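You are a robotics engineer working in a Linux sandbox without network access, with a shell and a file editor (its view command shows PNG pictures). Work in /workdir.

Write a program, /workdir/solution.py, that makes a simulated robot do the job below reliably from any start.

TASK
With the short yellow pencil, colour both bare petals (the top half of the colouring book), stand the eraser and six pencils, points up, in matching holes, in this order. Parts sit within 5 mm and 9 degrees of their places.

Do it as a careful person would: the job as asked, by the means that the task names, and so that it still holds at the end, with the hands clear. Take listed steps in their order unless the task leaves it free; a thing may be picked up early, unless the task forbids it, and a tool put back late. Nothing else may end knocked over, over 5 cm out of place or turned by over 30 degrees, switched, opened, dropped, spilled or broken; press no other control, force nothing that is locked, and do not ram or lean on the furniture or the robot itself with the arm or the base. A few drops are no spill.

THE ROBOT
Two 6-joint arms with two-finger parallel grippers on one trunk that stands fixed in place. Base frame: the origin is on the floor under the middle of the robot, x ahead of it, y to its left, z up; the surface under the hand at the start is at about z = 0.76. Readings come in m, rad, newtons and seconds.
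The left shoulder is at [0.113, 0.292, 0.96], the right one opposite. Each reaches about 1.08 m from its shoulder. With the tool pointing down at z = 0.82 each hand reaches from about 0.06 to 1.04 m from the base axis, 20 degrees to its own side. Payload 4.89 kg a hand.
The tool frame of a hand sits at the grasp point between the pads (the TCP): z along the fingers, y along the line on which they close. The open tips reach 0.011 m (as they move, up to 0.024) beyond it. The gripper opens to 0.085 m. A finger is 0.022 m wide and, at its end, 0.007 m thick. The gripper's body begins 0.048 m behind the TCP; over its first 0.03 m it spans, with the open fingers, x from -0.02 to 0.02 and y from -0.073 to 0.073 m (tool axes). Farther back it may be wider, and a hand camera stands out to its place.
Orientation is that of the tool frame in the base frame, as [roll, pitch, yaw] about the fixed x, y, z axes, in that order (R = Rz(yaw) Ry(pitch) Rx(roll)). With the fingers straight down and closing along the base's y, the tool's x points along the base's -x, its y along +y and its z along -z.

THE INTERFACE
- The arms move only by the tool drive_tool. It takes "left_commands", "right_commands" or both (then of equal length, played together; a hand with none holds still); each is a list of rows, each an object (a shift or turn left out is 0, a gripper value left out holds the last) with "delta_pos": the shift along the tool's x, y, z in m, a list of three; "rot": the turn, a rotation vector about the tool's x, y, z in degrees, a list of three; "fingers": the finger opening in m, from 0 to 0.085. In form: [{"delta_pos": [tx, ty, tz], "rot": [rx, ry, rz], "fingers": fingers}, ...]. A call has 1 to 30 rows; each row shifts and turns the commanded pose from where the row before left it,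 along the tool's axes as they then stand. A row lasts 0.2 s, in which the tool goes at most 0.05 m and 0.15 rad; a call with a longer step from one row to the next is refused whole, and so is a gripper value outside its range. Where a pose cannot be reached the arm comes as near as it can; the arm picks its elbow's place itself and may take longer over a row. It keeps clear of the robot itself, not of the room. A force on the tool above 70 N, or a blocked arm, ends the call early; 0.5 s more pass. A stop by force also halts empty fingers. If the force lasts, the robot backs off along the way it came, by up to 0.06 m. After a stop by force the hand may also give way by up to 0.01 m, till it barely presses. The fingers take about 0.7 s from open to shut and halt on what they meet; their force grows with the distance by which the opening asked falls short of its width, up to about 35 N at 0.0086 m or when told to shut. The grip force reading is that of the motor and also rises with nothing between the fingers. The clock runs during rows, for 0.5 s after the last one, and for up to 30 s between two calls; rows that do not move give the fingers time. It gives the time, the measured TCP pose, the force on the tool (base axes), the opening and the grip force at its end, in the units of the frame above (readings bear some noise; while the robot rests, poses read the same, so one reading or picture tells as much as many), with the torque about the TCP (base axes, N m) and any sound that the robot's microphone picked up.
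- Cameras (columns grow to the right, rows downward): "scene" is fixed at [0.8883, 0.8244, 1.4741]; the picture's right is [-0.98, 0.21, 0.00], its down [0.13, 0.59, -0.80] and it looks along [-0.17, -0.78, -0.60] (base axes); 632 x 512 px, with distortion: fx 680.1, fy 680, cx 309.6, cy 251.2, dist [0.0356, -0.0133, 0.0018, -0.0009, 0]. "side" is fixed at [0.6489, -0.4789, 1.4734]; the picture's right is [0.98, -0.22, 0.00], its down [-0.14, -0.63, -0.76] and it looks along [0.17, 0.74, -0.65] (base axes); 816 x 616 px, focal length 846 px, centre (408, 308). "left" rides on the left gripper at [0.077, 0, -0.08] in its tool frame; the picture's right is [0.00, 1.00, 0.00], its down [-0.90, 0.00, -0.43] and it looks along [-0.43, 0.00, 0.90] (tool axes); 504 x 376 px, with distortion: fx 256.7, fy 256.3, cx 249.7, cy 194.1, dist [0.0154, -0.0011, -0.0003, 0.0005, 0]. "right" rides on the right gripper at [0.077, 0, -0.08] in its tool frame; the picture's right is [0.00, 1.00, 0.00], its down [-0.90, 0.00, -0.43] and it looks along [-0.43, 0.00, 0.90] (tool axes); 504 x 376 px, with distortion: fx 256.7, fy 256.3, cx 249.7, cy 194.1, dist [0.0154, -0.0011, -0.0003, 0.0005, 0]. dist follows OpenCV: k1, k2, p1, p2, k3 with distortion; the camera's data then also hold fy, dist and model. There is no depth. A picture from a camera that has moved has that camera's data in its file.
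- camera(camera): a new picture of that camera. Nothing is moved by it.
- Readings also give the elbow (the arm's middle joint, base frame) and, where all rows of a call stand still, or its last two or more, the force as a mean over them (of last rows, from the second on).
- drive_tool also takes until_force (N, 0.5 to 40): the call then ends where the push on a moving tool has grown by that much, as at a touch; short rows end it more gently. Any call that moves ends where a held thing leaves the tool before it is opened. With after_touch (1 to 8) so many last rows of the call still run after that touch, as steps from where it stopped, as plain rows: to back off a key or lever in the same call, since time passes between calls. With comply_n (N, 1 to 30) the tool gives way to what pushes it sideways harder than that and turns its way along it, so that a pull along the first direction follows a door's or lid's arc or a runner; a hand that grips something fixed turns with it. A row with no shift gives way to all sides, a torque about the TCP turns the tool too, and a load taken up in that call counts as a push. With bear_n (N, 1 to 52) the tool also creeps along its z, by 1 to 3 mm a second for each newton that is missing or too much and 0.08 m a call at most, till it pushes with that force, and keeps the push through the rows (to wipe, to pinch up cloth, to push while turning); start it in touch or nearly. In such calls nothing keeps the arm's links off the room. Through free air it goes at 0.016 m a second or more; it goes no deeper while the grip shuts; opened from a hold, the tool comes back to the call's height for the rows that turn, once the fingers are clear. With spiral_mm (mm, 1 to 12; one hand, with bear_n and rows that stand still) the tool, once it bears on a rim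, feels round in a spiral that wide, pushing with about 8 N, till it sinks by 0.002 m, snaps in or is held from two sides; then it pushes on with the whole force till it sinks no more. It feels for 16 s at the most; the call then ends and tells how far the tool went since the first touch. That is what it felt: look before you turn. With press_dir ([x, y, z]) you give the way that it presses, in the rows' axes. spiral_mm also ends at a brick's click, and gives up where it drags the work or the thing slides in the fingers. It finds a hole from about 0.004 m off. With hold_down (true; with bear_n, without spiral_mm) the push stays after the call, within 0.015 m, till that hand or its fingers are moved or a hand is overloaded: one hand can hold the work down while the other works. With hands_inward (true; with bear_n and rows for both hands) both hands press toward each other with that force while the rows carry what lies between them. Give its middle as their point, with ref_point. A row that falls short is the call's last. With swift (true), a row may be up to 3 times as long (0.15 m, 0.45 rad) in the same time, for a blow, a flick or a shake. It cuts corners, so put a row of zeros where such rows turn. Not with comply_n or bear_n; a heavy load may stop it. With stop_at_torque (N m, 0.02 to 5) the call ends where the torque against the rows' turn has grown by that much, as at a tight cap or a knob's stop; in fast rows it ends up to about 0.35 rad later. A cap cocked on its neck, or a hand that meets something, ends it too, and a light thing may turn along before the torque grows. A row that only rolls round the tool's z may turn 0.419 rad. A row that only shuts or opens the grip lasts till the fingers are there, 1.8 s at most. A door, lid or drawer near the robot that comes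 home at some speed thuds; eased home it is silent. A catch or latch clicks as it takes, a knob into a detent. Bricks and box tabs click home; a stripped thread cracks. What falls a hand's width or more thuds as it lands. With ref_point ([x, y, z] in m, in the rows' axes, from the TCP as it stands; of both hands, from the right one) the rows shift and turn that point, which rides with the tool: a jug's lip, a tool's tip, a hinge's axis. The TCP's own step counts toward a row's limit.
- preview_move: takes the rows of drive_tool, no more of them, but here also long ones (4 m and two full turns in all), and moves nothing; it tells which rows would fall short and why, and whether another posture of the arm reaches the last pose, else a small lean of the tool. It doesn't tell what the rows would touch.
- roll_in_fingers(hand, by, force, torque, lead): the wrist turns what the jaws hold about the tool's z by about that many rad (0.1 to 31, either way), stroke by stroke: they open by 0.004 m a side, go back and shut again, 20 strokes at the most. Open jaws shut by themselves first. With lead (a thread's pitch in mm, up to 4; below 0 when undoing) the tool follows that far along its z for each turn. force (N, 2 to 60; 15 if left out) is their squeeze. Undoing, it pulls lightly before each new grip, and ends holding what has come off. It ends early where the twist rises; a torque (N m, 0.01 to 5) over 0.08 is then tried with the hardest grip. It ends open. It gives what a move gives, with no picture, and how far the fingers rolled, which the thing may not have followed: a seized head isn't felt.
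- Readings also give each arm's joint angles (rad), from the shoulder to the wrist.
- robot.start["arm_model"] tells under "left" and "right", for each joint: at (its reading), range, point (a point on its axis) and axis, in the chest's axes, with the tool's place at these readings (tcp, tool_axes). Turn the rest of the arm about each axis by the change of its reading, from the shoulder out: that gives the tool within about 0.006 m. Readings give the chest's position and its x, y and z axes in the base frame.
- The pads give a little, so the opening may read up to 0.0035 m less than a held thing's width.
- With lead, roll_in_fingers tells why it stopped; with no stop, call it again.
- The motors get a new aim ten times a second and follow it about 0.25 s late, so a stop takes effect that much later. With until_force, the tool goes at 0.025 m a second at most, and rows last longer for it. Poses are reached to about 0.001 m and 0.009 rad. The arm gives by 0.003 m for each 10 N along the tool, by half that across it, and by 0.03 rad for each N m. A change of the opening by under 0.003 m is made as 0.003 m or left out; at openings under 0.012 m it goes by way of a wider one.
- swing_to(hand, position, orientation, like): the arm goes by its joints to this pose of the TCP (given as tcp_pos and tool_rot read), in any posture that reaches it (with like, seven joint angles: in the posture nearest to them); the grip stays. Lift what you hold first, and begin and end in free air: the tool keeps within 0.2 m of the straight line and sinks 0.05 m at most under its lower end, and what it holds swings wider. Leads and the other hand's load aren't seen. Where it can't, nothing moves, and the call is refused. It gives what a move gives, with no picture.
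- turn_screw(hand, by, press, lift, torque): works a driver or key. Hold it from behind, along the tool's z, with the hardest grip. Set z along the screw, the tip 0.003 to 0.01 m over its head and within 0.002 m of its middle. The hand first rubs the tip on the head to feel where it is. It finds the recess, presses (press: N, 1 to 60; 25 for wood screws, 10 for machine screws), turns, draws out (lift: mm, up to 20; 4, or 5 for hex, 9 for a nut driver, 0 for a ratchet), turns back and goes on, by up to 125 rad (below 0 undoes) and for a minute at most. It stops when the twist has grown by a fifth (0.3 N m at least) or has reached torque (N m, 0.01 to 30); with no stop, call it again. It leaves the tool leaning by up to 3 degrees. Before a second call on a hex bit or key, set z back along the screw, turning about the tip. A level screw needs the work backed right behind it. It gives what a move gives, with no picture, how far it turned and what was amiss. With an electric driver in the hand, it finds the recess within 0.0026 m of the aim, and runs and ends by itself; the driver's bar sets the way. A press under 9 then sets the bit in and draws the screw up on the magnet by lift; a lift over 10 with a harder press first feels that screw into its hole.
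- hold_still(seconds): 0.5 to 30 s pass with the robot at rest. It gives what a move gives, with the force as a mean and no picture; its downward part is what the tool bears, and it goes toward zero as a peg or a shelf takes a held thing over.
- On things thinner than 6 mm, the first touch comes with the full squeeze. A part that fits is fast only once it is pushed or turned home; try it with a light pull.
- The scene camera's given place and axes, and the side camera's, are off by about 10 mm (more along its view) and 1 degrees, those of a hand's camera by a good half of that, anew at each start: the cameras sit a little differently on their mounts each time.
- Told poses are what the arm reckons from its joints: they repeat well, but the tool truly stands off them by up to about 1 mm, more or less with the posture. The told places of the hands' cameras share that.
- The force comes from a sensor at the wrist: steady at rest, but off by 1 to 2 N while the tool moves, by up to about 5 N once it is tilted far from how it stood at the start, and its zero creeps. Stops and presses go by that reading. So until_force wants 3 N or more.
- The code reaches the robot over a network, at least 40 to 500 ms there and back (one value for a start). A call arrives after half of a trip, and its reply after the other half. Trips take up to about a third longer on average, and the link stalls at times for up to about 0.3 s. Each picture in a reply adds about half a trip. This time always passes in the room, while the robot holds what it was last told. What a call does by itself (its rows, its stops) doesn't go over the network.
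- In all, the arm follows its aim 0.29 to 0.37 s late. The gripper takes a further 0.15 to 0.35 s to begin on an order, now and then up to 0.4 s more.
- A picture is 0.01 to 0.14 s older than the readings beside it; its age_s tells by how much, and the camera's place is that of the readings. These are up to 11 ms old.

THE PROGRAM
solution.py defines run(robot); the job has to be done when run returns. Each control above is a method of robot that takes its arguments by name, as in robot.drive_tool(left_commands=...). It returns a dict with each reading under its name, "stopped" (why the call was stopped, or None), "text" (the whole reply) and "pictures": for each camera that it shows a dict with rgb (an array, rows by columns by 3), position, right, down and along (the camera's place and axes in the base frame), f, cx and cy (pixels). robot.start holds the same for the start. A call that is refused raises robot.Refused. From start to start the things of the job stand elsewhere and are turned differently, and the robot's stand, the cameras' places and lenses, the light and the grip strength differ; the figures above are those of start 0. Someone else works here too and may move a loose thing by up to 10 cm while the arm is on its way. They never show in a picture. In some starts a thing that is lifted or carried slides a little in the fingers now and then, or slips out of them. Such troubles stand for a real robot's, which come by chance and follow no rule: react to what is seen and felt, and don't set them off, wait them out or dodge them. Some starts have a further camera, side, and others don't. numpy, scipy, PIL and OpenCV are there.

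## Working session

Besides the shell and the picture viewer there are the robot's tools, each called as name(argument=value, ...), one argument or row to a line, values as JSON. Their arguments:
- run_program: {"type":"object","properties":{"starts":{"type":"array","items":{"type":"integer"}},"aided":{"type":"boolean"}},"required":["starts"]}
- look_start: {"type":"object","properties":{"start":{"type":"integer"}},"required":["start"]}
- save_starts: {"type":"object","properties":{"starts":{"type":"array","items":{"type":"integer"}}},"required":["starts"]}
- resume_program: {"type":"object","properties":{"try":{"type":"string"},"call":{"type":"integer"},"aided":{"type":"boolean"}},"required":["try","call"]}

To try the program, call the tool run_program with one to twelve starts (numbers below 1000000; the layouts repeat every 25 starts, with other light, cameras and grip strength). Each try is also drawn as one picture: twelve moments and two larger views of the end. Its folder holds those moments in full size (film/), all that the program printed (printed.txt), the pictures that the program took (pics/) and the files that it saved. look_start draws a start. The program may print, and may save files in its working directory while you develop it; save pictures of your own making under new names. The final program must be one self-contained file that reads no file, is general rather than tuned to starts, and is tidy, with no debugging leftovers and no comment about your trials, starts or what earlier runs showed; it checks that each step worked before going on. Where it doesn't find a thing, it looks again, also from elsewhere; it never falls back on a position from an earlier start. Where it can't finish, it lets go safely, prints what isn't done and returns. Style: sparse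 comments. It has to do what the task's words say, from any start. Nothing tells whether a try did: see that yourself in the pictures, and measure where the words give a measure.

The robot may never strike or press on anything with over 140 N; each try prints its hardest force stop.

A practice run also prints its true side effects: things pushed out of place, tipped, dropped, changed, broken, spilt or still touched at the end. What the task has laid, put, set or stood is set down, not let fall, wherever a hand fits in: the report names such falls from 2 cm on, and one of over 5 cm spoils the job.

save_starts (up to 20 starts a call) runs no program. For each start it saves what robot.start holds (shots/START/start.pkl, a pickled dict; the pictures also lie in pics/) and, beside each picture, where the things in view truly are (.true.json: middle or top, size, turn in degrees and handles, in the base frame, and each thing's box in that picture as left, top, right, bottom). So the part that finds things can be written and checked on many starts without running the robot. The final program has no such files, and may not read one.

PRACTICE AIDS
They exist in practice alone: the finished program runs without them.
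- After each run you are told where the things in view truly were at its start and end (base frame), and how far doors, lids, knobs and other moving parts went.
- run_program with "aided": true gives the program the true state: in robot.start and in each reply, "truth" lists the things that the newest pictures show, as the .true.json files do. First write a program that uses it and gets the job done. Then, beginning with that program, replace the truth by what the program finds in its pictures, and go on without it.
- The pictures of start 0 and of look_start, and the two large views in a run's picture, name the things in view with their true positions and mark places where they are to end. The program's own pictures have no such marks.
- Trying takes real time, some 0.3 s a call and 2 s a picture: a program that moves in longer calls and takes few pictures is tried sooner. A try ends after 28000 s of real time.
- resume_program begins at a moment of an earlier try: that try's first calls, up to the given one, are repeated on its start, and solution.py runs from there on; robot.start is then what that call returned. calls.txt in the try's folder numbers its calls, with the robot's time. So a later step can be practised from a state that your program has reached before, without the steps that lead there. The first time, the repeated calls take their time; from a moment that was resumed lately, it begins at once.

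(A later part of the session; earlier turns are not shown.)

run_program(
  starts=[118,119,120,121,122,123,124,129,131,134],
)

```text
start 118: the program ran to its end; ended at 1183 s after 702 calls; force stops 0; side effects: none; picture: runs/045_start118/film.png
truly, at the start (base frame, m): short yellow pencil middle [0.623, 0.02, 0.763], turned 167.0 degrees; top half of the colouring book middle [0.796, -0.081, 0.764], turned to -0.0 degrees (shut 0.0, open 178.0); white eraser middle [0.832, 0.168, 0.766], turned 104.0 degrees; short red pencil middle [0.618, -0.086, 0.763], turned 126.0 degrees; short green pencil middle [0.647, 0.112, 0.763], turned -80.0 degrees; short blue pencil middle [0.744, 0.174, 0.763], turned -2.0 degrees; short grey pencil middle [0.694, 0.225, 0.763], turned 2.0 degrees; worn orange pencil middle [0.738, 0.101, 0.763], turned 37.0 degrees; pencil tin lid middle [0.723, 0.34, 0.778], turned to -0.0 degrees (shut 0.0, open 112.0); blue pencil tin middle [0.725, 0.34, 0.768], turned -90.0 degrees; pearl hair pin middle [0.693, -0.302, 0.763], turned -20.0 degrees; rubber stamp middle [0.71, 0.54, 0.798], turned -82.0 degrees; pencil shaving middle [0.876, 0.266, 0.767], turned 120.0 degrees; pearl hair pin middle [0.782, -0.21, 0.763], turned -90.0 degrees; sharpener switch middle [0.742, -0.422, 0.87], slid to 0.0 (shut 0.0, open 0.016); white dish middle [0.89, 0.27, 0.774], turned -90.0 degrees
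truly, at the end (base frame, m): short yellow pencil middle [0.911, 0.196, 0.814], turned -129.0 degrees; top half of the colouring book middle [0.797, -0.082, 0.764], turned to -0.0 degrees (shut 0.0, open 178.0); white eraser middle [0.912, 0.072, 0.801], turned -105.0 degrees; short red pencil middle [0.912, 0.176, 0.814], turned 81.0 degrees; short green pencil middle [0.913, 0.156, 0.814], turned 90.0 degrees; short blue pencil middle [0.912, 0.136, 0.814], turned 89.0 degrees; short grey pencil middle [0.912, 0.116, 0.814], turned 155.0 degrees; worn orange pencil middle [0.912, 0.096, 0.808], turned 151.0 degrees; rubber stamp middle [0.71, 0.54, 0.798], turned -82.0 degrees; sharpener switch middle [0.742, -0.422, 0.87], slid to 0.0 (shut 0.0, open 0.016); electric pencil sharpener middle [0.715, -0.43, 0.812], turned -90.0 degrees; shavings drawer middle [0.697, -0.43, 0.784], slid to 0.0 (shut 0.0, open 0.042); pearl hair pin middle [0.693, -0.302, 0.763], turned -20.0 degrees; pencil tin lid middle [0.723, 0.34, 0.778], turned to -0.0 degrees (shut 0.0, open 112.0); blue pencil tin middle [0.725, 0.34, 0.768], turned -90.0 degrees; plywood plaque middle [0.71, -0.745, 0.762], turned -84.0 degrees
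truly, parts that move: top half of the colouring book turns from 0 (shut) to 178 (open) degrees: -0 at the start, -0 to -0 on the way, -0 at the end; pencil tin lid turns from 0 (shut) to 112 (open) degrees: -0 at the start, -0 to -0 on the way, -0 at the end; sharpener switch slides from 0 (shut) to 16 (open) mm: 0 at the start, 0 to 0 on the way, 0 at the end; shavings drawer slides from 0 (shut) to 42 (open) mm: 0 at the start, 0 to 0 on the way, 0 at the end; ink pad lid turns from 0 (shut) to 112 (open) degrees: -0 at the start, -0 to -0 on the way, -0 at the end
colour: the pencil has shifted in the fingers
stow: the red pencil slipped from the fingers
Done.

start 119: the program ran to its end; ended at 1175 s after 662 calls; force stops 0; side effects: none; picture: runs/045_start119/film.png
truly, at the start (base frame, m): short yellow pencil middle [0.747, 0.15, 0.763], turned -148.0 degrees; top half of the colouring book middle [0.811, -0.03, 0.764], turned to -0.0 degrees (shut 0.0, open 178.0); white eraser middle [0.83, 0.178, 0.766], turned -90.0 degrees; short red pencil middle [0.738, 0.192, 0.763], turned -6.0 degrees; short green pencil middle [0.666, 0.057, 0.765], turned 50.0 degrees; short blue pencil middle [0.633, 0.28, 0.763], turned -75.0 degrees; short grey pencil middle [0.735, 0.252, 0.763], turned -37.0 degrees; worn orange pencil middle [0.695, 0.137, 0.763], turned 32.0 degrees; pencil tin lid middle [0.723, 0.39, 0.778], turned to -0.0 degrees (shut 0.0, open 112.0); blue pencil tin middle [0.725, 0.39, 0.768], turned -90.0 degrees; rubber stamp middle [0.71, 0.59, 0.798], turned -82.0 degrees; pearl hair pin middle [0.693, -0.252, 0.763], turned -20.0 degrees; pearl hair pin middle [0.782, -0.161, 0.763], turned -90.0 degrees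; pencil shaving middle [0.876, 0.315, 0.767], turned 120.0 degrees; sharpener switch middle [0.742, -0.372, 0.87], slid to 0.0 (shut 0.0, open 0.016); colouring book middle [0.81, -0.012, 0.761], turned -90.0 degrees
truly, at the end (base frame, m): short yellow pencil middle [0.913, 0.246, 0.814], turned -65.0 degrees; top half of the colouring book middle [0.815, -0.033, 0.764], turned to -0.0 degrees (shut 0.0, open 178.0); white eraser middle [0.912, 0.122, 0.801], turned -76.0 degrees; short red pencil middle [0.912, 0.226, 0.814], turned 83.0 degrees; short green pencil middle [0.912, 0.205, 0.814], turned 92.0 degrees; short blue pencil middle [0.913, 0.186, 0.814], turned 93.0 degrees; short grey pencil middle [0.912, 0.165, 0.814], turned 47.0 degrees; worn orange pencil middle [0.912, 0.145, 0.808], turned 159.0 degrees; rubber stamp middle [0.71, 0.59, 0.798], turned -82.0 degrees; electric pencil sharpener middle [0.715, -0.38, 0.812], turned -90.0 degrees; sharpener switch middle [0.742, -0.372, 0.87], slid to 0.0 (shut 0.0, open 0.016); shavings drawer middle [0.697, -0.38, 0.784], slid to 0.0 (shut 0.0, open 0.042); pencil tin lid middle [0.723, 0.39, 0.778], turned to -0.0 degrees (shut 0.0, open 112.0); plywood plaque middle [0.71, -0.695, 0.762], turned -84.0 degrees; blue pencil tin middle [0.725, 0.39, 0.768], turned -90.0 degrees; pearl hair pin middle [0.693, -0.252, 0.763], turned -20.0 degrees
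truly, parts that move: top half of the colouring book turns from 0 (shut) to 178 (open) degrees: -0 at the start, -0 to -0 on the way, -0 at the end; pencil tin lid turns from 0 (shut) to 112 (open) degrees: -0 at the start, -0 to -0 on the way, -0 at the end; sharpener switch slides from 0 (shut) to 16 (open) mm: 0 at the start, 0 to 0 on the way, 0 at the end; shavings drawer slides from 0 (shut) to 42 (open) mm: 0 at the start, 0 to 0 on the way, 0 at the end; ink pad lid turns from 0 (shut) to 112 (open) degrees: -0 at the start, -0 to -0 on the way, -0 at the end
stow: missed the yellow pencil
Done.

start 120: the program ran to its end; ended at 1156 s after 673 calls; force stops 0; side effects: none; picture: runs/045_start120/film.png
truly, at the start (base frame, m): short yellow pencil middle [0.665, -0.166, 0.763], turned 75.0 degrees; top half of the colouring book middle [0.796, -0.181, 0.764], turned to -0.0 degrees (shut 0.0, open 178.0); white eraser middle [0.814, 0.048, 0.766], turned -64.0 degrees; short red pencil middle [0.679, 0.064, 0.763], turned 2.0 degrees; short green pencil middle [0.724, -0.005, 0.763], turned 10.0 degrees; short blue pencil middle [0.59, 0.046, 0.763], turned -58.0 degrees; short grey pencil middle [0.728, 0.115, 0.763], turned 167.0 degrees; worn orange pencil middle [0.822, -0.035, 0.763], turned 161.0 degrees; pencil tin lid middle [0.723, 0.24, 0.778], turned to -0.0 degrees (shut 0.0, open 112.0); blue pencil tin middle [0.725, 0.24, 0.768], turned -90.0 degrees; pearl hair pin middle [0.693, -0.402, 0.763], turned -20.0 degrees; sharpener switch middle [0.742, -0.522, 0.87], slid to 0.0 (shut 0.0, open 0.016); rubber stamp middle [0.71, 0.44, 0.798], turned -82.0 degrees; pearl hair pin middle [0.782, -0.311, 0.763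], turned -90.0 degrees; electric pencil sharpener middle [0.715, -0.53, 0.812], turned -90.0 degrees
truly, at the end (base frame, m): short yellow pencil middle [0.912, 0.096, 0.814], turned -33.0 degrees; top half of the colouring book middle [0.797, -0.182, 0.764], turned to -0.0 degrees (shut 0.0, open 178.0); white eraser middle [0.911, -0.028, 0.801], turned -100.0 degrees; short red pencil middle [0.912, 0.076, 0.814], turned 89.0 degrees; short green pencil middle [0.912, 0.056, 0.814], turned 155.0 degrees; short blue pencil middle [0.912, 0.035, 0.814], turned 134.0 degrees; short grey pencil middle [0.912, 0.015, 0.814], turned 50.0 degrees; worn orange pencil middle [0.911, -0.004, 0.808], turned 166.0 degrees; sharpener switch middle [0.742, -0.522, 0.87], slid to 0.0 (shut 0.0, open 0.016); electric pencil sharpener middle [0.715, -0.53, 0.812], turned -90.0 degrees; shavings drawer middle [0.697, -0.53, 0.784], slid to 0.0 (shut 0.0, open 0.042); rubber stamp middle [0.71, 0.44, 0.798], turned -82.0 degrees; pearl hair pin middle [0.693, -0.402, 0.763], turned -20.0 degrees
truly, parts that move: top half of the colouring book turns from 0 (shut) to 178 (open) degrees: -0 at the start, -0 to -0 on the way, -0 at the end; pencil tin lid turns from 0 (shut) to 112 (open) degrees: -0 at the start, -0 to -0 on the way, -0 at the end; sharpener switch slides from 0 (shut) to 16 (open) mm: 0 at the start, 0 to 0 on the way, 0 at the end; shavings drawer slides from 0 (shut) to 42 (open) mm: 0 at the start, 0 to 0 on the way, 0 at the end; ink pad lid turns from 0 (shut) to 112 (open) degrees: -0 at the start, -0 to -0 on the way, -0 at the end
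stow: the orange pencil slipped from the fingers
stow: the green pencil slipped from the fingers
stow: the green pencil slipped from the fingers
Done.

start 121: the program ran to its end; ended at 2323 s after 1380 calls; force stops 0; side effects: none; picture: runs/045_start121/film.png
truly, at the start (base frame, m): short yellow pencil middle [0.735, 0.036, 0.768], turned 120.0 degrees; top half of the colouring book middle [0.846, -0.081, 0.764], turned to -0.0 degrees (shut 0.0, open 178.0); white eraser middle [0.859, 0.142, 0.766], turned -90.0 degrees; short red pencil middle [0.691, 0.149, 0.763], turned -56.0 degrees; short green pencil middle [0.786, 0.101, 0.763], turned -6.0 degrees; short blue pencil middle [0.782, 0.178, 0.763], turned 2.0 degrees; short grey pencil middle [0.779, 0.216, 0.763], turned -18.0 degrees; worn orange pencil middle [0.654, 0.063, 0.763], turned 164.0 degrees; pencil tin lid middle [0.773, 0.34, 0.778], turned to -0.0 degrees (shut 0.0, open 112.0); blue pencil tin middle [0.775, 0.34, 0.768], turned -90.0 degrees; rubber stamp middle [0.76, 0.54, 0.798], turned -82.0 degrees; colouring book middle [0.844, -0.064, 0.761], turned -90.0 degrees; pearl hair pin middle [0.743, -0.302, 0.763], turned -20.0 degrees; pearl hair pin middle [0.832, -0.211, 0.763], turned -90.0 degrees; red fabric rose middle [0.882, -0.239, 0.783], turned -90.0 degrees; white fabric blossom middle [0.842, -0.281, 0.769], turned -90.0 degrees
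truly, at the end (base frame, m): short yellow pencil middle [0.962, 0.196, 0.814], turned 120.0 degrees; top half of the colouring book middle [0.846, -0.082, 0.764], turned to -0.0 degrees (shut 0.0, open 178.0); white eraser middle [0.962, 0.072, 0.801], turned -166.0 degrees; short red pencil middle [0.962, 0.176, 0.814], turned 119.0 degrees; short green pencil middle [0.962, 0.156, 0.814], turned 80.0 degrees; short blue pencil middle [0.573, 0.231, 0.763], turned -27.0 degrees; short grey pencil middle [0.577, 0.24, 0.763], turned -27.0 degrees; worn orange pencil middle [0.961, 0.096, 0.808], turned 155.0 degrees; rubber stamp middle [0.76, 0.54, 0.798], turned -82.0 degrees; shavings drawer middle [0.747, -0.43, 0.784], slid to 0.0 (shut 0.0, open 0.042); electric pencil sharpener middle [0.765, -0.43, 0.812], turned -90.0 degrees; pearl hair pin middle [0.743, -0.302, 0.763], turned -20.0 degrees
truly, parts that move: top half of the colouring book turns from 0 (shut) to 178 (open) degrees: -0 at the start, -0 to -0 on the way, -0 at the end; pencil tin lid turns from 0 (shut) to 112 (open) degrees: -0 at the start, -0 to -0 on the way, -0 at the end; sharpener switch slides from 0 (shut) to 16 (open) mm: 0 at the start, 0 to 0 on the way, 0 at the end; shavings drawer slides from 0 (shut) to 42 (open) mm: 0 at the start, 0 to 0 on the way, 0 at the end; ink pad lid turns from 0 (shut) to 112 (open) degrees: -0 at the start, -0 to -0 on the way, -0 at the end
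stow: the grey pencil was not there
stow: the grey pencil was not there
stow: the grey pencil was not there
stow: the grey pencil was not there
stow: the grey pencil was not there
stow: the grey pencil was not there
stow: the grey pencil was not there
stow: the grey pencil was not there
stow: the grey pencil was not there
stow: the grey pencil was not there
stow: the grey pencil was not there
stow: the grey pencil was not there
stow: the blue pencil has shifted in the fingers
stow: the blue pencil has shifted in the fingers
stow: the blue pencil has shifted in the fingers
stow: the blue pencil has shifted in the fingers
stow: the blue pencil has shifted in the fingers
stow: the blue pencil has shifted in the fingers
stow: the blue pencil has shifted in the fingers
stow: the blue pencil has shifted in the fingers
stow: the blue pencil has shifted in the fingers
stow: the blue pencil has shifted in the fingers
stow: the blue pencil has shifted in the fingers
stow: the blue pencil has shifted in the fingers
stow: the grey pencil was not there
stow: the grey pencil was not there
stow: the grey pencil was not there
stow: the grey pencil is not in sight
stow: the blue pencil has shifted in the fingers
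stow: the blue pencil has shifted in the fingers
stow: the blue pencil has shifted in the fingers
stow: the blue pencil has shifted in the fingers
Not done: standing the grey pencil, standing the blue pencil

start 122: the program ran to its end; ended at 2143 s after 1181 calls; force stops 0; side effects: none; picture: runs/045_start122/film.png
truly, at the start (base frame, m): short yellow pencil middle [0.715, 0.078, 0.768], turned -157.0 degrees; top half of the colouring book middle [0.746, -0.031, 0.764], turned to -0.0 degrees (shut 0.0, open 178.0); white eraser middle [0.754, 0.148, 0.766], turned 75.0 degrees; short red pencil middle [0.663, 0.2, 0.763], turned 2.0 degrees; short green pencil middle [0.64, 0.159, 0.763], turned 4.0 degrees; short blue pencil middle [0.782, 0.219, 0.763], turned -30.0 degrees; short grey pencil middle [0.54, 0.153, 0.763], turned 59.0 degrees; worn orange pencil middle [0.673, 0.247, 0.763], turned -152.0 degrees; pencil tin lid middle [0.673, 0.39, 0.778], turned to -0.0 degrees (shut 0.0, open 112.0); colouring book middle [0.744, -0.013, 0.761], turned -90.0 degrees; pearl hair pin middle [0.732, -0.16, 0.763], turned -90.0 degrees; blue pencil tin middle [0.675, 0.39, 0.768], turned -90.0 degrees; red fabric rose middle [0.782, -0.189, 0.783], turned -90.0 degrees; pearl hair pin middle [0.643, -0.252, 0.763], turned -20.0 degrees; rubber stamp middle [0.66, 0.59, 0.798], turned -82.0 degrees; white fabric blossom middle [0.742, -0.231, 0.769], turned -90.0 degrees
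truly, at the end (base frame, m): short yellow pencil middle [0.863, 0.246, 0.814], turned -64.0 degrees; top half of the colouring book middle [0.747, -0.031, 0.764], turned to -0.0 degrees (shut 0.0, open 178.0); white eraser middle [0.864, 0.124, 0.801], turned -57.0 degrees; short red pencil middle [0.863, 0.226, 0.814], turned 117.0 degrees; short green pencil middle [0.863, 0.206, 0.814], turned 79.0 degrees; short blue pencil middle [0.483, 0.26, 0.763], turned -32.0 degrees; short grey pencil middle [0.481, 0.251, 0.763], turned -32.0 degrees; worn orange pencil middle [0.863, 0.146, 0.808], turned 95.0 degrees; rubber stamp middle [0.66, 0.59, 0.798], turned -82.0 degrees; pencil tin lid middle [0.673, 0.39, 0.778], turned to -0.0 degrees (shut 0.0, open 112.0); blue pencil tin middle [0.675, 0.39, 0.768], turned -90.0 degrees
truly, parts that move: top half of the colouring book turns from 0 (shut) to 178 (open) degrees: -0 at the start, -0 to -0 on the way, -0 at the end; pencil tin lid turns from 0 (shut) to 112 (open) degrees: -0 at the start, -0 to -0 on the way, -0 at the end; sharpener switch slides from 0 (shut) to 16 (open) mm: 0 at the start, 0 to 0 on the way, 0 at the end; shavings drawer slides from 0 (shut) to 42 (open) mm: 0 at the start, 0 to 0 on the way, 0 at the end; ink pad lid turns from 0 (shut) to 112 (open) degrees: -0 at the start, -0 to -0 on the way, -0 at the end
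stow: the eraser does not stand in its hole
stow: the grey pencil slipped from the fingers
stow: the grey pencil was not there
stow: the grey pencil was not there
stow: the grey pencil was not there
stow: the arm fell short
stow: the grey pencil was not there
stow: the grey pencil was not there
stow: the arm fell short
stow: the grey pencil was not there
stow: the grey pencil was not there
stow: the arm fell short
stow: the grey pencil was not there
stow: the blue pencil was not there
stow: the arm fell short
stow: the arm fell short
stow: the arm fell short
stow: the arm fell short
stow: the arm fell short
stow: the arm fell short
stow: the arm fell short
stow: the arm fell short
stow: the blue pencil has shifted in the fingers
stow: the arm fell short
stow: the arm fell short
stow: the grey pencil was not there
stow: the grey pencil was not there
stow: the arm fell short
stow: the arm fell short
stow: the arm fell short
stow: the arm fell short
stow: the arm fell short
stow: the arm fell short
review: the arm fell short
park: the arm fell short
park: the arm fell short
Not done: standing the grey pencil, standing the blue pencil

start 123: the program ran to its end; ended at 1466 s after 750 calls; force stops 0; side effects: none; picture: runs/045_start123/film.png
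truly, at the start (base frame, m): short yellow pencil middle [0.812, 0.143, 0.763], turned -178.0 degrees; top half of the colouring book middle [0.846, -0.131, 0.764], turned to -0.0 degrees (shut 0.0, open 178.0); white eraser middle [0.884, 0.085, 0.766], turned -18.0 degrees; short red pencil middle [0.746, 0.102, 0.763], turned 5.0 degrees; short green pencil middle [0.782, 0.051, 0.763], turned -14.0 degrees; short blue pencil middle [0.869, 0.23, 0.763], turned 94.0 degrees; short grey pencil middle [0.636, 0.02, 0.763], turned -92.0 degrees; worn orange pencil middle [0.858, 0.01, 0.763], turned -172.0 degrees; rubber stamp middle [0.76, 0.49, 0.798], turned -82.0 degrees; pencil tin lid middle [0.773, 0.29, 0.778], turned to -0.0 degrees (shut 0.0, open 112.0); blue pencil tin middle [0.775, 0.29, 0.768], turned -90.0 degrees; colouring book middle [0.844, -0.114, 0.761], turned -90.0 degrees; pearl hair pin middle [0.832, -0.261, 0.763], turned -90.0 degrees; pearl hair pin middle [0.743, -0.352, 0.763], turned -20.0 degrees; red fabric rose middle [0.882, -0.289, 0.783], turned -90.0 degrees; white fabric blossom middle [0.842, -0.331, 0.769], turned -90.0 degrees
truly, at the end (base frame, m): short yellow pencil middle [0.963, 0.146, 0.814], turned 55.0 degrees; top half of the colouring book middle [0.846, -0.132, 0.764], turned to -0.0 degrees (shut 0.0, open 178.0); white eraser middle [0.963, 0.022, 0.801], turned -58.0 degrees; short red pencil middle [0.962, 0.126, 0.814], turned 44.0 degrees; short green pencil middle [0.962, 0.106, 0.814], turned 66.0 degrees; short blue pencil middle [0.963, 0.086, 0.814], turned 93.0 degrees; short grey pencil middle [0.962, 0.066, 0.814], turned 94.0 degrees; worn orange pencil middle [0.962, 0.045, 0.808],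 turned 141.0 degrees; shavings drawer middle [0.747, -0.48, 0.784], slid to 0.0 (shut 0.0, open 0.042); electric pencil sharpener middle [0.765, -0.48, 0.812], turned -90.0 degrees; sharpener switch middle [0.792, -0.472, 0.87], slid to 0.0 (shut 0.0, open 0.016); rubber stamp middle [0.76, 0.49, 0.798], turned -82.0 degrees; pearl hair pin middle [0.743, -0.352, 0.763], turned -20.0 degrees
truly, parts that move: top half of the colouring book turns from 0 (shut) to 178 (open) degrees: -0 at the start, -0 to -0 on the way, -0 at the end; pencil tin lid turns from 0 (shut) to 112 (open) degrees: -0 at the start, -0 to -0 on the way, -0 at the end; sharpener switch slides from 0 (shut) to 16 (open) mm: 0 at the start, 0 to 0 on the way, 0 at the end; shavings drawer slides from 0 (shut) to 42 (open) mm: 0 at the start, 0 to 0 on the way, 0 at the end; ink pad lid turns from 0 (shut) to 112 (open) degrees: -0 at the start, -0 to -0 on the way, -0 at the end
stow: the grey pencil was not there
stow: the grey pencil was not there
stow: the grey pencil was not there
stow: the grey pencil was not there
stow: the grey pencil was not there
stow: the grey pencil was not there
Done.

start 124: the program ran to its end; ended at 1361 s after 693 calls; force stops 0; side effects: none; picture: runs/045_start124/film.png
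truly, at the start (base frame, m): short yellow pencil middle [0.721, 0.03, 0.763], turned 14.0 degrees; top half of the colouring book middle [0.796, -0.131, 0.764], turned to -0.0 degrees (shut 0.0, open 178.0); white eraser middle [0.836, 0.057, 0.766], turned -90.0 degrees; short red pencil middle [0.669, 0.132, 0.763], turned -28.0 degrees; short green pencil middle [0.607, 0.035, 0.763], turned 78.0 degrees; short blue pencil middle [0.812, 0.221, 0.763], turned 89.0 degrees; short grey pencil middle [0.637, 0.177, 0.763], turned 2.0 degrees; worn orange pencil middle [0.746, 0.124, 0.763], turned 76.0 degrees; rubber stamp middle [0.71, 0.49, 0.798], turned -82.0 degrees; pencil tin lid middle [0.723, 0.29, 0.778], turned to -0.0 degrees (shut 0.0, open 112.0); colouring book middle [0.794, -0.114, 0.761], turned -90.0 degrees; blue pencil tin middle [0.725, 0.29, 0.768], turned -90.0 degrees; pearl hair pin middle [0.782, -0.261, 0.763], turned -90.0 degrees; pearl hair pin middle [0.693, -0.352, 0.763], turned -20.0 degrees; red fabric rose middle [0.832, -0.289, 0.783], turned -90.0 degrees; white rose arrangement middle [0.877, -0.051, 0.807], turned -90.0 degrees
truly, at the end (base frame, m): short yellow pencil middle [0.912, 0.146, 0.814], turned 175.0 degrees; top half of the colouring book middle [0.797, -0.131, 0.764], turned to -0.0 degrees (shut 0.0, open 178.0); white eraser middle [0.913, 0.022, 0.801], turned -75.0 degrees; short red pencil middle [0.912, 0.126, 0.814], turned 79.0 degrees; short green pencil middle [0.912, 0.106, 0.814], turned 84.0 degrees; short blue pencil middle [0.911, 0.086, 0.814], turned 91.0 degrees; short grey pencil middle [0.912, 0.067, 0.814], turned 20.0 degrees; worn orange pencil middle [0.913, 0.046, 0.808],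 turned 153.0 degrees; sharpener switch middle [0.742, -0.472, 0.87], slid to 0.0 (shut 0.0, open 0.016); electric pencil sharpener middle [0.715, -0.48, 0.812], turned -90.0 degrees; shavings drawer middle [0.697, -0.48, 0.784], slid to 0.0 (shut 0.0, open 0.042); rubber stamp middle [0.71, 0.49, 0.798], turned -82.0 degrees; pearl hair pin middle [0.693, -0.352, 0.763], turned -20.0 degrees; pencil tin lid middle [0.723, 0.29, 0.778], turned to -0.0 degrees (shut 0.0, open 112.0); blue pencil tin middle [0.725, 0.29, 0.768], turned -90.0 degrees
truly, parts that move: top half of the colouring book turns from 0 (shut) to 178 (open) degrees: -0 at the start, -0 to -0 on the way, -0 at the end; pencil tin lid turns from 0 (shut) to 112 (open) degrees: -0 at the start, -0 to -0 on the way, -0 at the end; sharpener switch slides from 0 (shut) to 16 (open) mm: 0 at the start, 0 to 0 on the way, 0 at the end; shavings drawer slides from 0 (shut) to 42 (open) mm: 0 at the start, 0 to 0 on the way, 0 at the end; ink pad lid turns from 0 (shut) to 112 (open) degrees: -0 at the start, -0 to -0 on the way, -0 at the end
stow: missed the yellow pencil
Done.

start 129: the program ran to its end; ended at 1100 s after 645 calls; force stops 0; side effects: none; picture: runs/045_start129/film.png
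truly, at the start (base frame, m): short yellow pencil middle [0.872, 0.096, 0.767], turned -162.0 degrees; top half of the colouring book middle [0.896, -0.031, 0.764], turned to -0.0 degrees (shut 0.0, open 178.0); white eraser middle [0.921, 0.166, 0.766], turned -49.0 degrees; short red pencil middle [0.704, 0.264, 0.763], turned 55.0 degrees; short green pencil middle [0.684, 0.083, 0.763], turned 94.0 degrees; short blue pencil middle [0.81, 0.196, 0.763], turned 5.0 degrees; short grey pencil middle [0.81, 0.226, 0.763], turned -2.0 degrees; worn orange pencil middle [0.766, 0.109, 0.763], turned 0.0 degrees; pencil tin lid middle [0.823, 0.39, 0.778], turned to -0.0 degrees (shut 0.0, open 112.0); blue pencil tin middle [0.825, 0.39, 0.768], turned -90.0 degrees; rubber stamp middle [0.81, 0.59, 0.798], turned -82.0 degrees; pearl hair pin middle [0.793, -0.252, 0.763], turned -20.0 degrees; pearl hair pin middle [0.882, -0.161, 0.763], turned -90.0 degrees; sharpener switch middle [0.842, -0.372, 0.87], slid to 0.0 (shut 0.0, open 0.016); electric pencil sharpener middle [0.815, -0.38, 0.812], turned -90.0 degrees; shavings drawer middle [0.797, -0.38, 0.784], slid to 0.0 (shut 0.0, open 0.042)
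truly, at the end (base frame, m): short yellow pencil middle [1.012, 0.245, 0.814], turned -4.0 degrees; top half of the colouring book middle [0.896, -0.031, 0.764], turned to -0.0 degrees (shut 0.0, open 178.0); white eraser middle [1.012, 0.123, 0.801], turned -84.0 degrees; short red pencil middle [1.012, 0.226, 0.814], turned 81.0 degrees; short green pencil middle [1.011, 0.206, 0.814], turned 74.0 degrees; short blue pencil middle [1.011, 0.186, 0.814], turned 85.0 degrees; short grey pencil middle [1.012, 0.166, 0.814], turned 96.0 degrees; worn orange pencil middle [1.011, 0.146, 0.808], turned -164.0 degrees; rubber stamp middle [0.81, 0.59, 0.798], turned -82.0 degrees
truly, parts that move: top half of the colouring book turns from 0 (shut) to 178 (open) degrees: -0 at the start, -0 to -0 on the way, -0 at the end; pencil tin lid turns from 0 (shut) to 112 (open) degrees: -0 at the start, -0 to -0 on the way, -0 at the end; sharpener switch slides from 0 (shut) to 16 (open) mm: 0 at the start, 0 to 0 on the way, 0 at the end; shavings drawer slides from 0 (shut) to 42 (open) mm: 0 at the start, 0 to 0 on the way, 0 at the end; ink pad lid turns from 0 (shut) to 112 (open) degrees: -0 at the start, -0 to -0 on the way, -0 at the end
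Done.

start 131: the program ran to its end; ended at 1077 s after 681 calls; force stops 0; side effects: none; picture: runs/045_start131/film.png
truly, at the start (base frame, m): short yellow pencil middle [0.682, -0.059, 0.763], turned 137.0 degrees; top half of the colouring book middle [0.796, -0.231, 0.764], turned to -0.0 degrees (shut 0.0, open 178.0); white eraser middle [0.835, -0.032, 0.766], turned -75.0 degrees; short red pencil middle [0.801, 0.049, 0.763], turned 179.0 degrees; short green pencil middle [0.587, -0.145, 0.763], turned -115.0 degrees; short blue pencil middle [0.7, 0.063, 0.763], turned 143.0 degrees; short grey pencil middle [0.592, -0.056, 0.763], turned 150.0 degrees; worn orange pencil middle [0.753, -0.017, 0.763], turned -177.0 degrees; pencil tin lid middle [0.723, 0.19, 0.778], turned to -0.0 degrees (shut 0.0, open 112.0); blue pencil tin middle [0.725, 0.19, 0.768], turned -90.0 degrees; rubber stamp middle [0.71, 0.39, 0.798], turned -82.0 degrees; colouring book middle [0.794, -0.214, 0.761], turned -90.0 degrees; pearl hair pin middle [0.782, -0.361, 0.763], turned -90.0 degrees; red fabric rose middle [0.832, -0.389, 0.783], turned -90.0 degrees; pearl hair pin middle [0.693, -0.452, 0.763], turned -20.0 degrees; white rose arrangement middle [0.877, -0.151, 0.807], turned -90.0 degrees
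truly, at the end (base frame, m): short yellow pencil middle [0.911, 0.046, 0.814], turned 55.0 degrees; top half of the colouring book middle [0.797, -0.23, 0.764], turned to -0.0 degrees (shut 0.0, open 178.0); white eraser middle [0.912, -0.077, 0.801], turned -77.0 degrees; short red pencil middle [0.912, 0.026, 0.814], turned 82.0 degrees; short green pencil middle [0.912, 0.006, 0.814], turned 73.0 degrees; short blue pencil middle [0.912, -0.015, 0.814], turned 74.0 degrees; short grey pencil middle [0.912, -0.034, 0.814], turned 77.0 degrees; worn orange pencil middle [0.912, -0.054, 0.808], turned 135.0 degrees; sharpener switch middle [0.742, -0.572, 0.87], slid to 0.0 (shut 0.0, open 0.016); electric pencil sharpener middle [0.715, -0.58, 0.812], turned -90.0 degrees; shavings drawer middle [0.697, -0.58, 0.784], slid to 0.0 (shut 0.0, open 0.042); pearl hair pin middle [0.693, -0.452, 0.763], turned -20.0 degrees; rubber stamp middle [0.71, 0.39, 0.798], turned -82.0 degrees; pearl hair pin middle [0.782, -0.361, 0.763], turned -90.0 degrees
truly, parts that move: top half of the colouring book turns from 0 (shut) to 178 (open) degrees: -0 at the start, -0 to -0 on the way, -0 at the end; pencil tin lid turns from 0 (shut) to 112 (open) degrees: -0 at the start, -0 to -0 on the way, -0 at the end; sharpener switch slides from 0 (shut) to 16 (open) mm: 0 at the start, 0 to 0 on the way, 0 at the end; shavings drawer slides from 0 (shut) to 42 (open) mm: 0 at the start, 0 to 0 on the way, 0 at the end; ink pad lid turns from 0 (shut) to 112 (open) degrees: -0 at the start, -0 to -0 on the way, -0 at the end
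Done.

start 134: the program ran to its end; ended at 1317 s after 685 calls; force stops 0; side effects: none; picture: runs/045_start134/film.png
truly, at the start (base frame, m): short yellow pencil middle [0.793, -0.041, 0.768], turned 4.0 degrees; top half of the colouring book middle [0.896, -0.081, 0.764], turned to -0.0 degrees (shut 0.0, open 178.0); white eraser middle [0.876, 0.117, 0.766], turned -149.0 degrees; short red pencil middle [0.72, 0.138, 0.763], turned -63.0 degrees; short green pencil middle [0.729, 0.256, 0.763], turned 101.0 degrees; short blue pencil middle [0.743, 0.008, 0.765], turned 33.0 degrees; short grey pencil middle [0.871, 0.202, 0.763], turned -6.0 degrees; worn orange pencil middle [0.823, 0.063, 0.763], turned 0.0 degrees; pencil tin lid middle [0.823, 0.34, 0.778], turned to -0.0 degrees (shut 0.0, open 112.0); blue pencil tin middle [0.825, 0.34, 0.768], turned -90.0 degrees; rubber stamp middle [0.81, 0.54, 0.798], turned -82.0 degrees; pearl hair pin middle [0.793, -0.302, 0.763], turned -20.0 degrees; pencil shaving middle [0.976, 0.265, 0.767], turned 120.0 degrees; pencil shaving middle [0.985, 0.284, 0.767], turned 50.0 degrees; white dish middle [0.99, 0.27, 0.774], turned -90.0 degrees; pencil shaving middle [0.995, 0.256, 0.767], turned -90.0 degrees
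truly, at the end (base frame, m): short yellow pencil middle [1.012, 0.196, 0.814], turned 55.0 degrees; top half of the colouring book middle [0.896, -0.081, 0.764], turned to -0.0 degrees (shut 0.0, open 178.0); white eraser middle [1.012, 0.072, 0.801], turned -89.0 degrees; short red pencil middle [1.012, 0.176, 0.814], turned 141.0 degrees; short green pencil middle [1.012, 0.156, 0.814], turned 78.0 degrees; short blue pencil middle [1.012, 0.135, 0.814], turned 59.0 degrees; short grey pencil middle [1.012, 0.115, 0.814], turned 0.0 degrees; worn orange pencil middle [1.012, 0.095, 0.808], turned -179.0 degrees; rubber stamp middle [0.81, 0.54, 0.798], turned -82.0 degrees; shavings drawer middle [0.797, -0.43, 0.784], slid to 0.0 (shut 0.0, open 0.042); electric pencil sharpener middle [0.815, -0.43, 0.812], turned -90.0 degrees; sharpener switch middle [0.842, -0.422, 0.87], slid to 0.0 (shut 0.0, open 0.016)
truly, parts that move: top half of the colouring book turns from 0 (shut) to 178 (open) degrees: -0 at the start, -0 to -0 on the way, -0 at the end; pencil tin lid turns from 0 (shut) to 112 (open) degrees: -0 at the start, -0 to -0 on the way, -0 at the end; sharpener switch slides from 0 (shut) to 16 (open) mm: 0 at the start, 0 to 0 on the way, 0 at the end; shavings drawer slides from 0 (shut) to 42 (open) mm: 0 at the start, 0 to 0 on the way, 0 at the end; ink pad lid turns from 0 (shut) to 112 (open) degrees: -0 at the start, -0 to -0 on the way, -0 at the end
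stow: the eraser slipped from the fingers
stow: missed the eraser
stow: the red pencil slipped from the fingers
Done.
```

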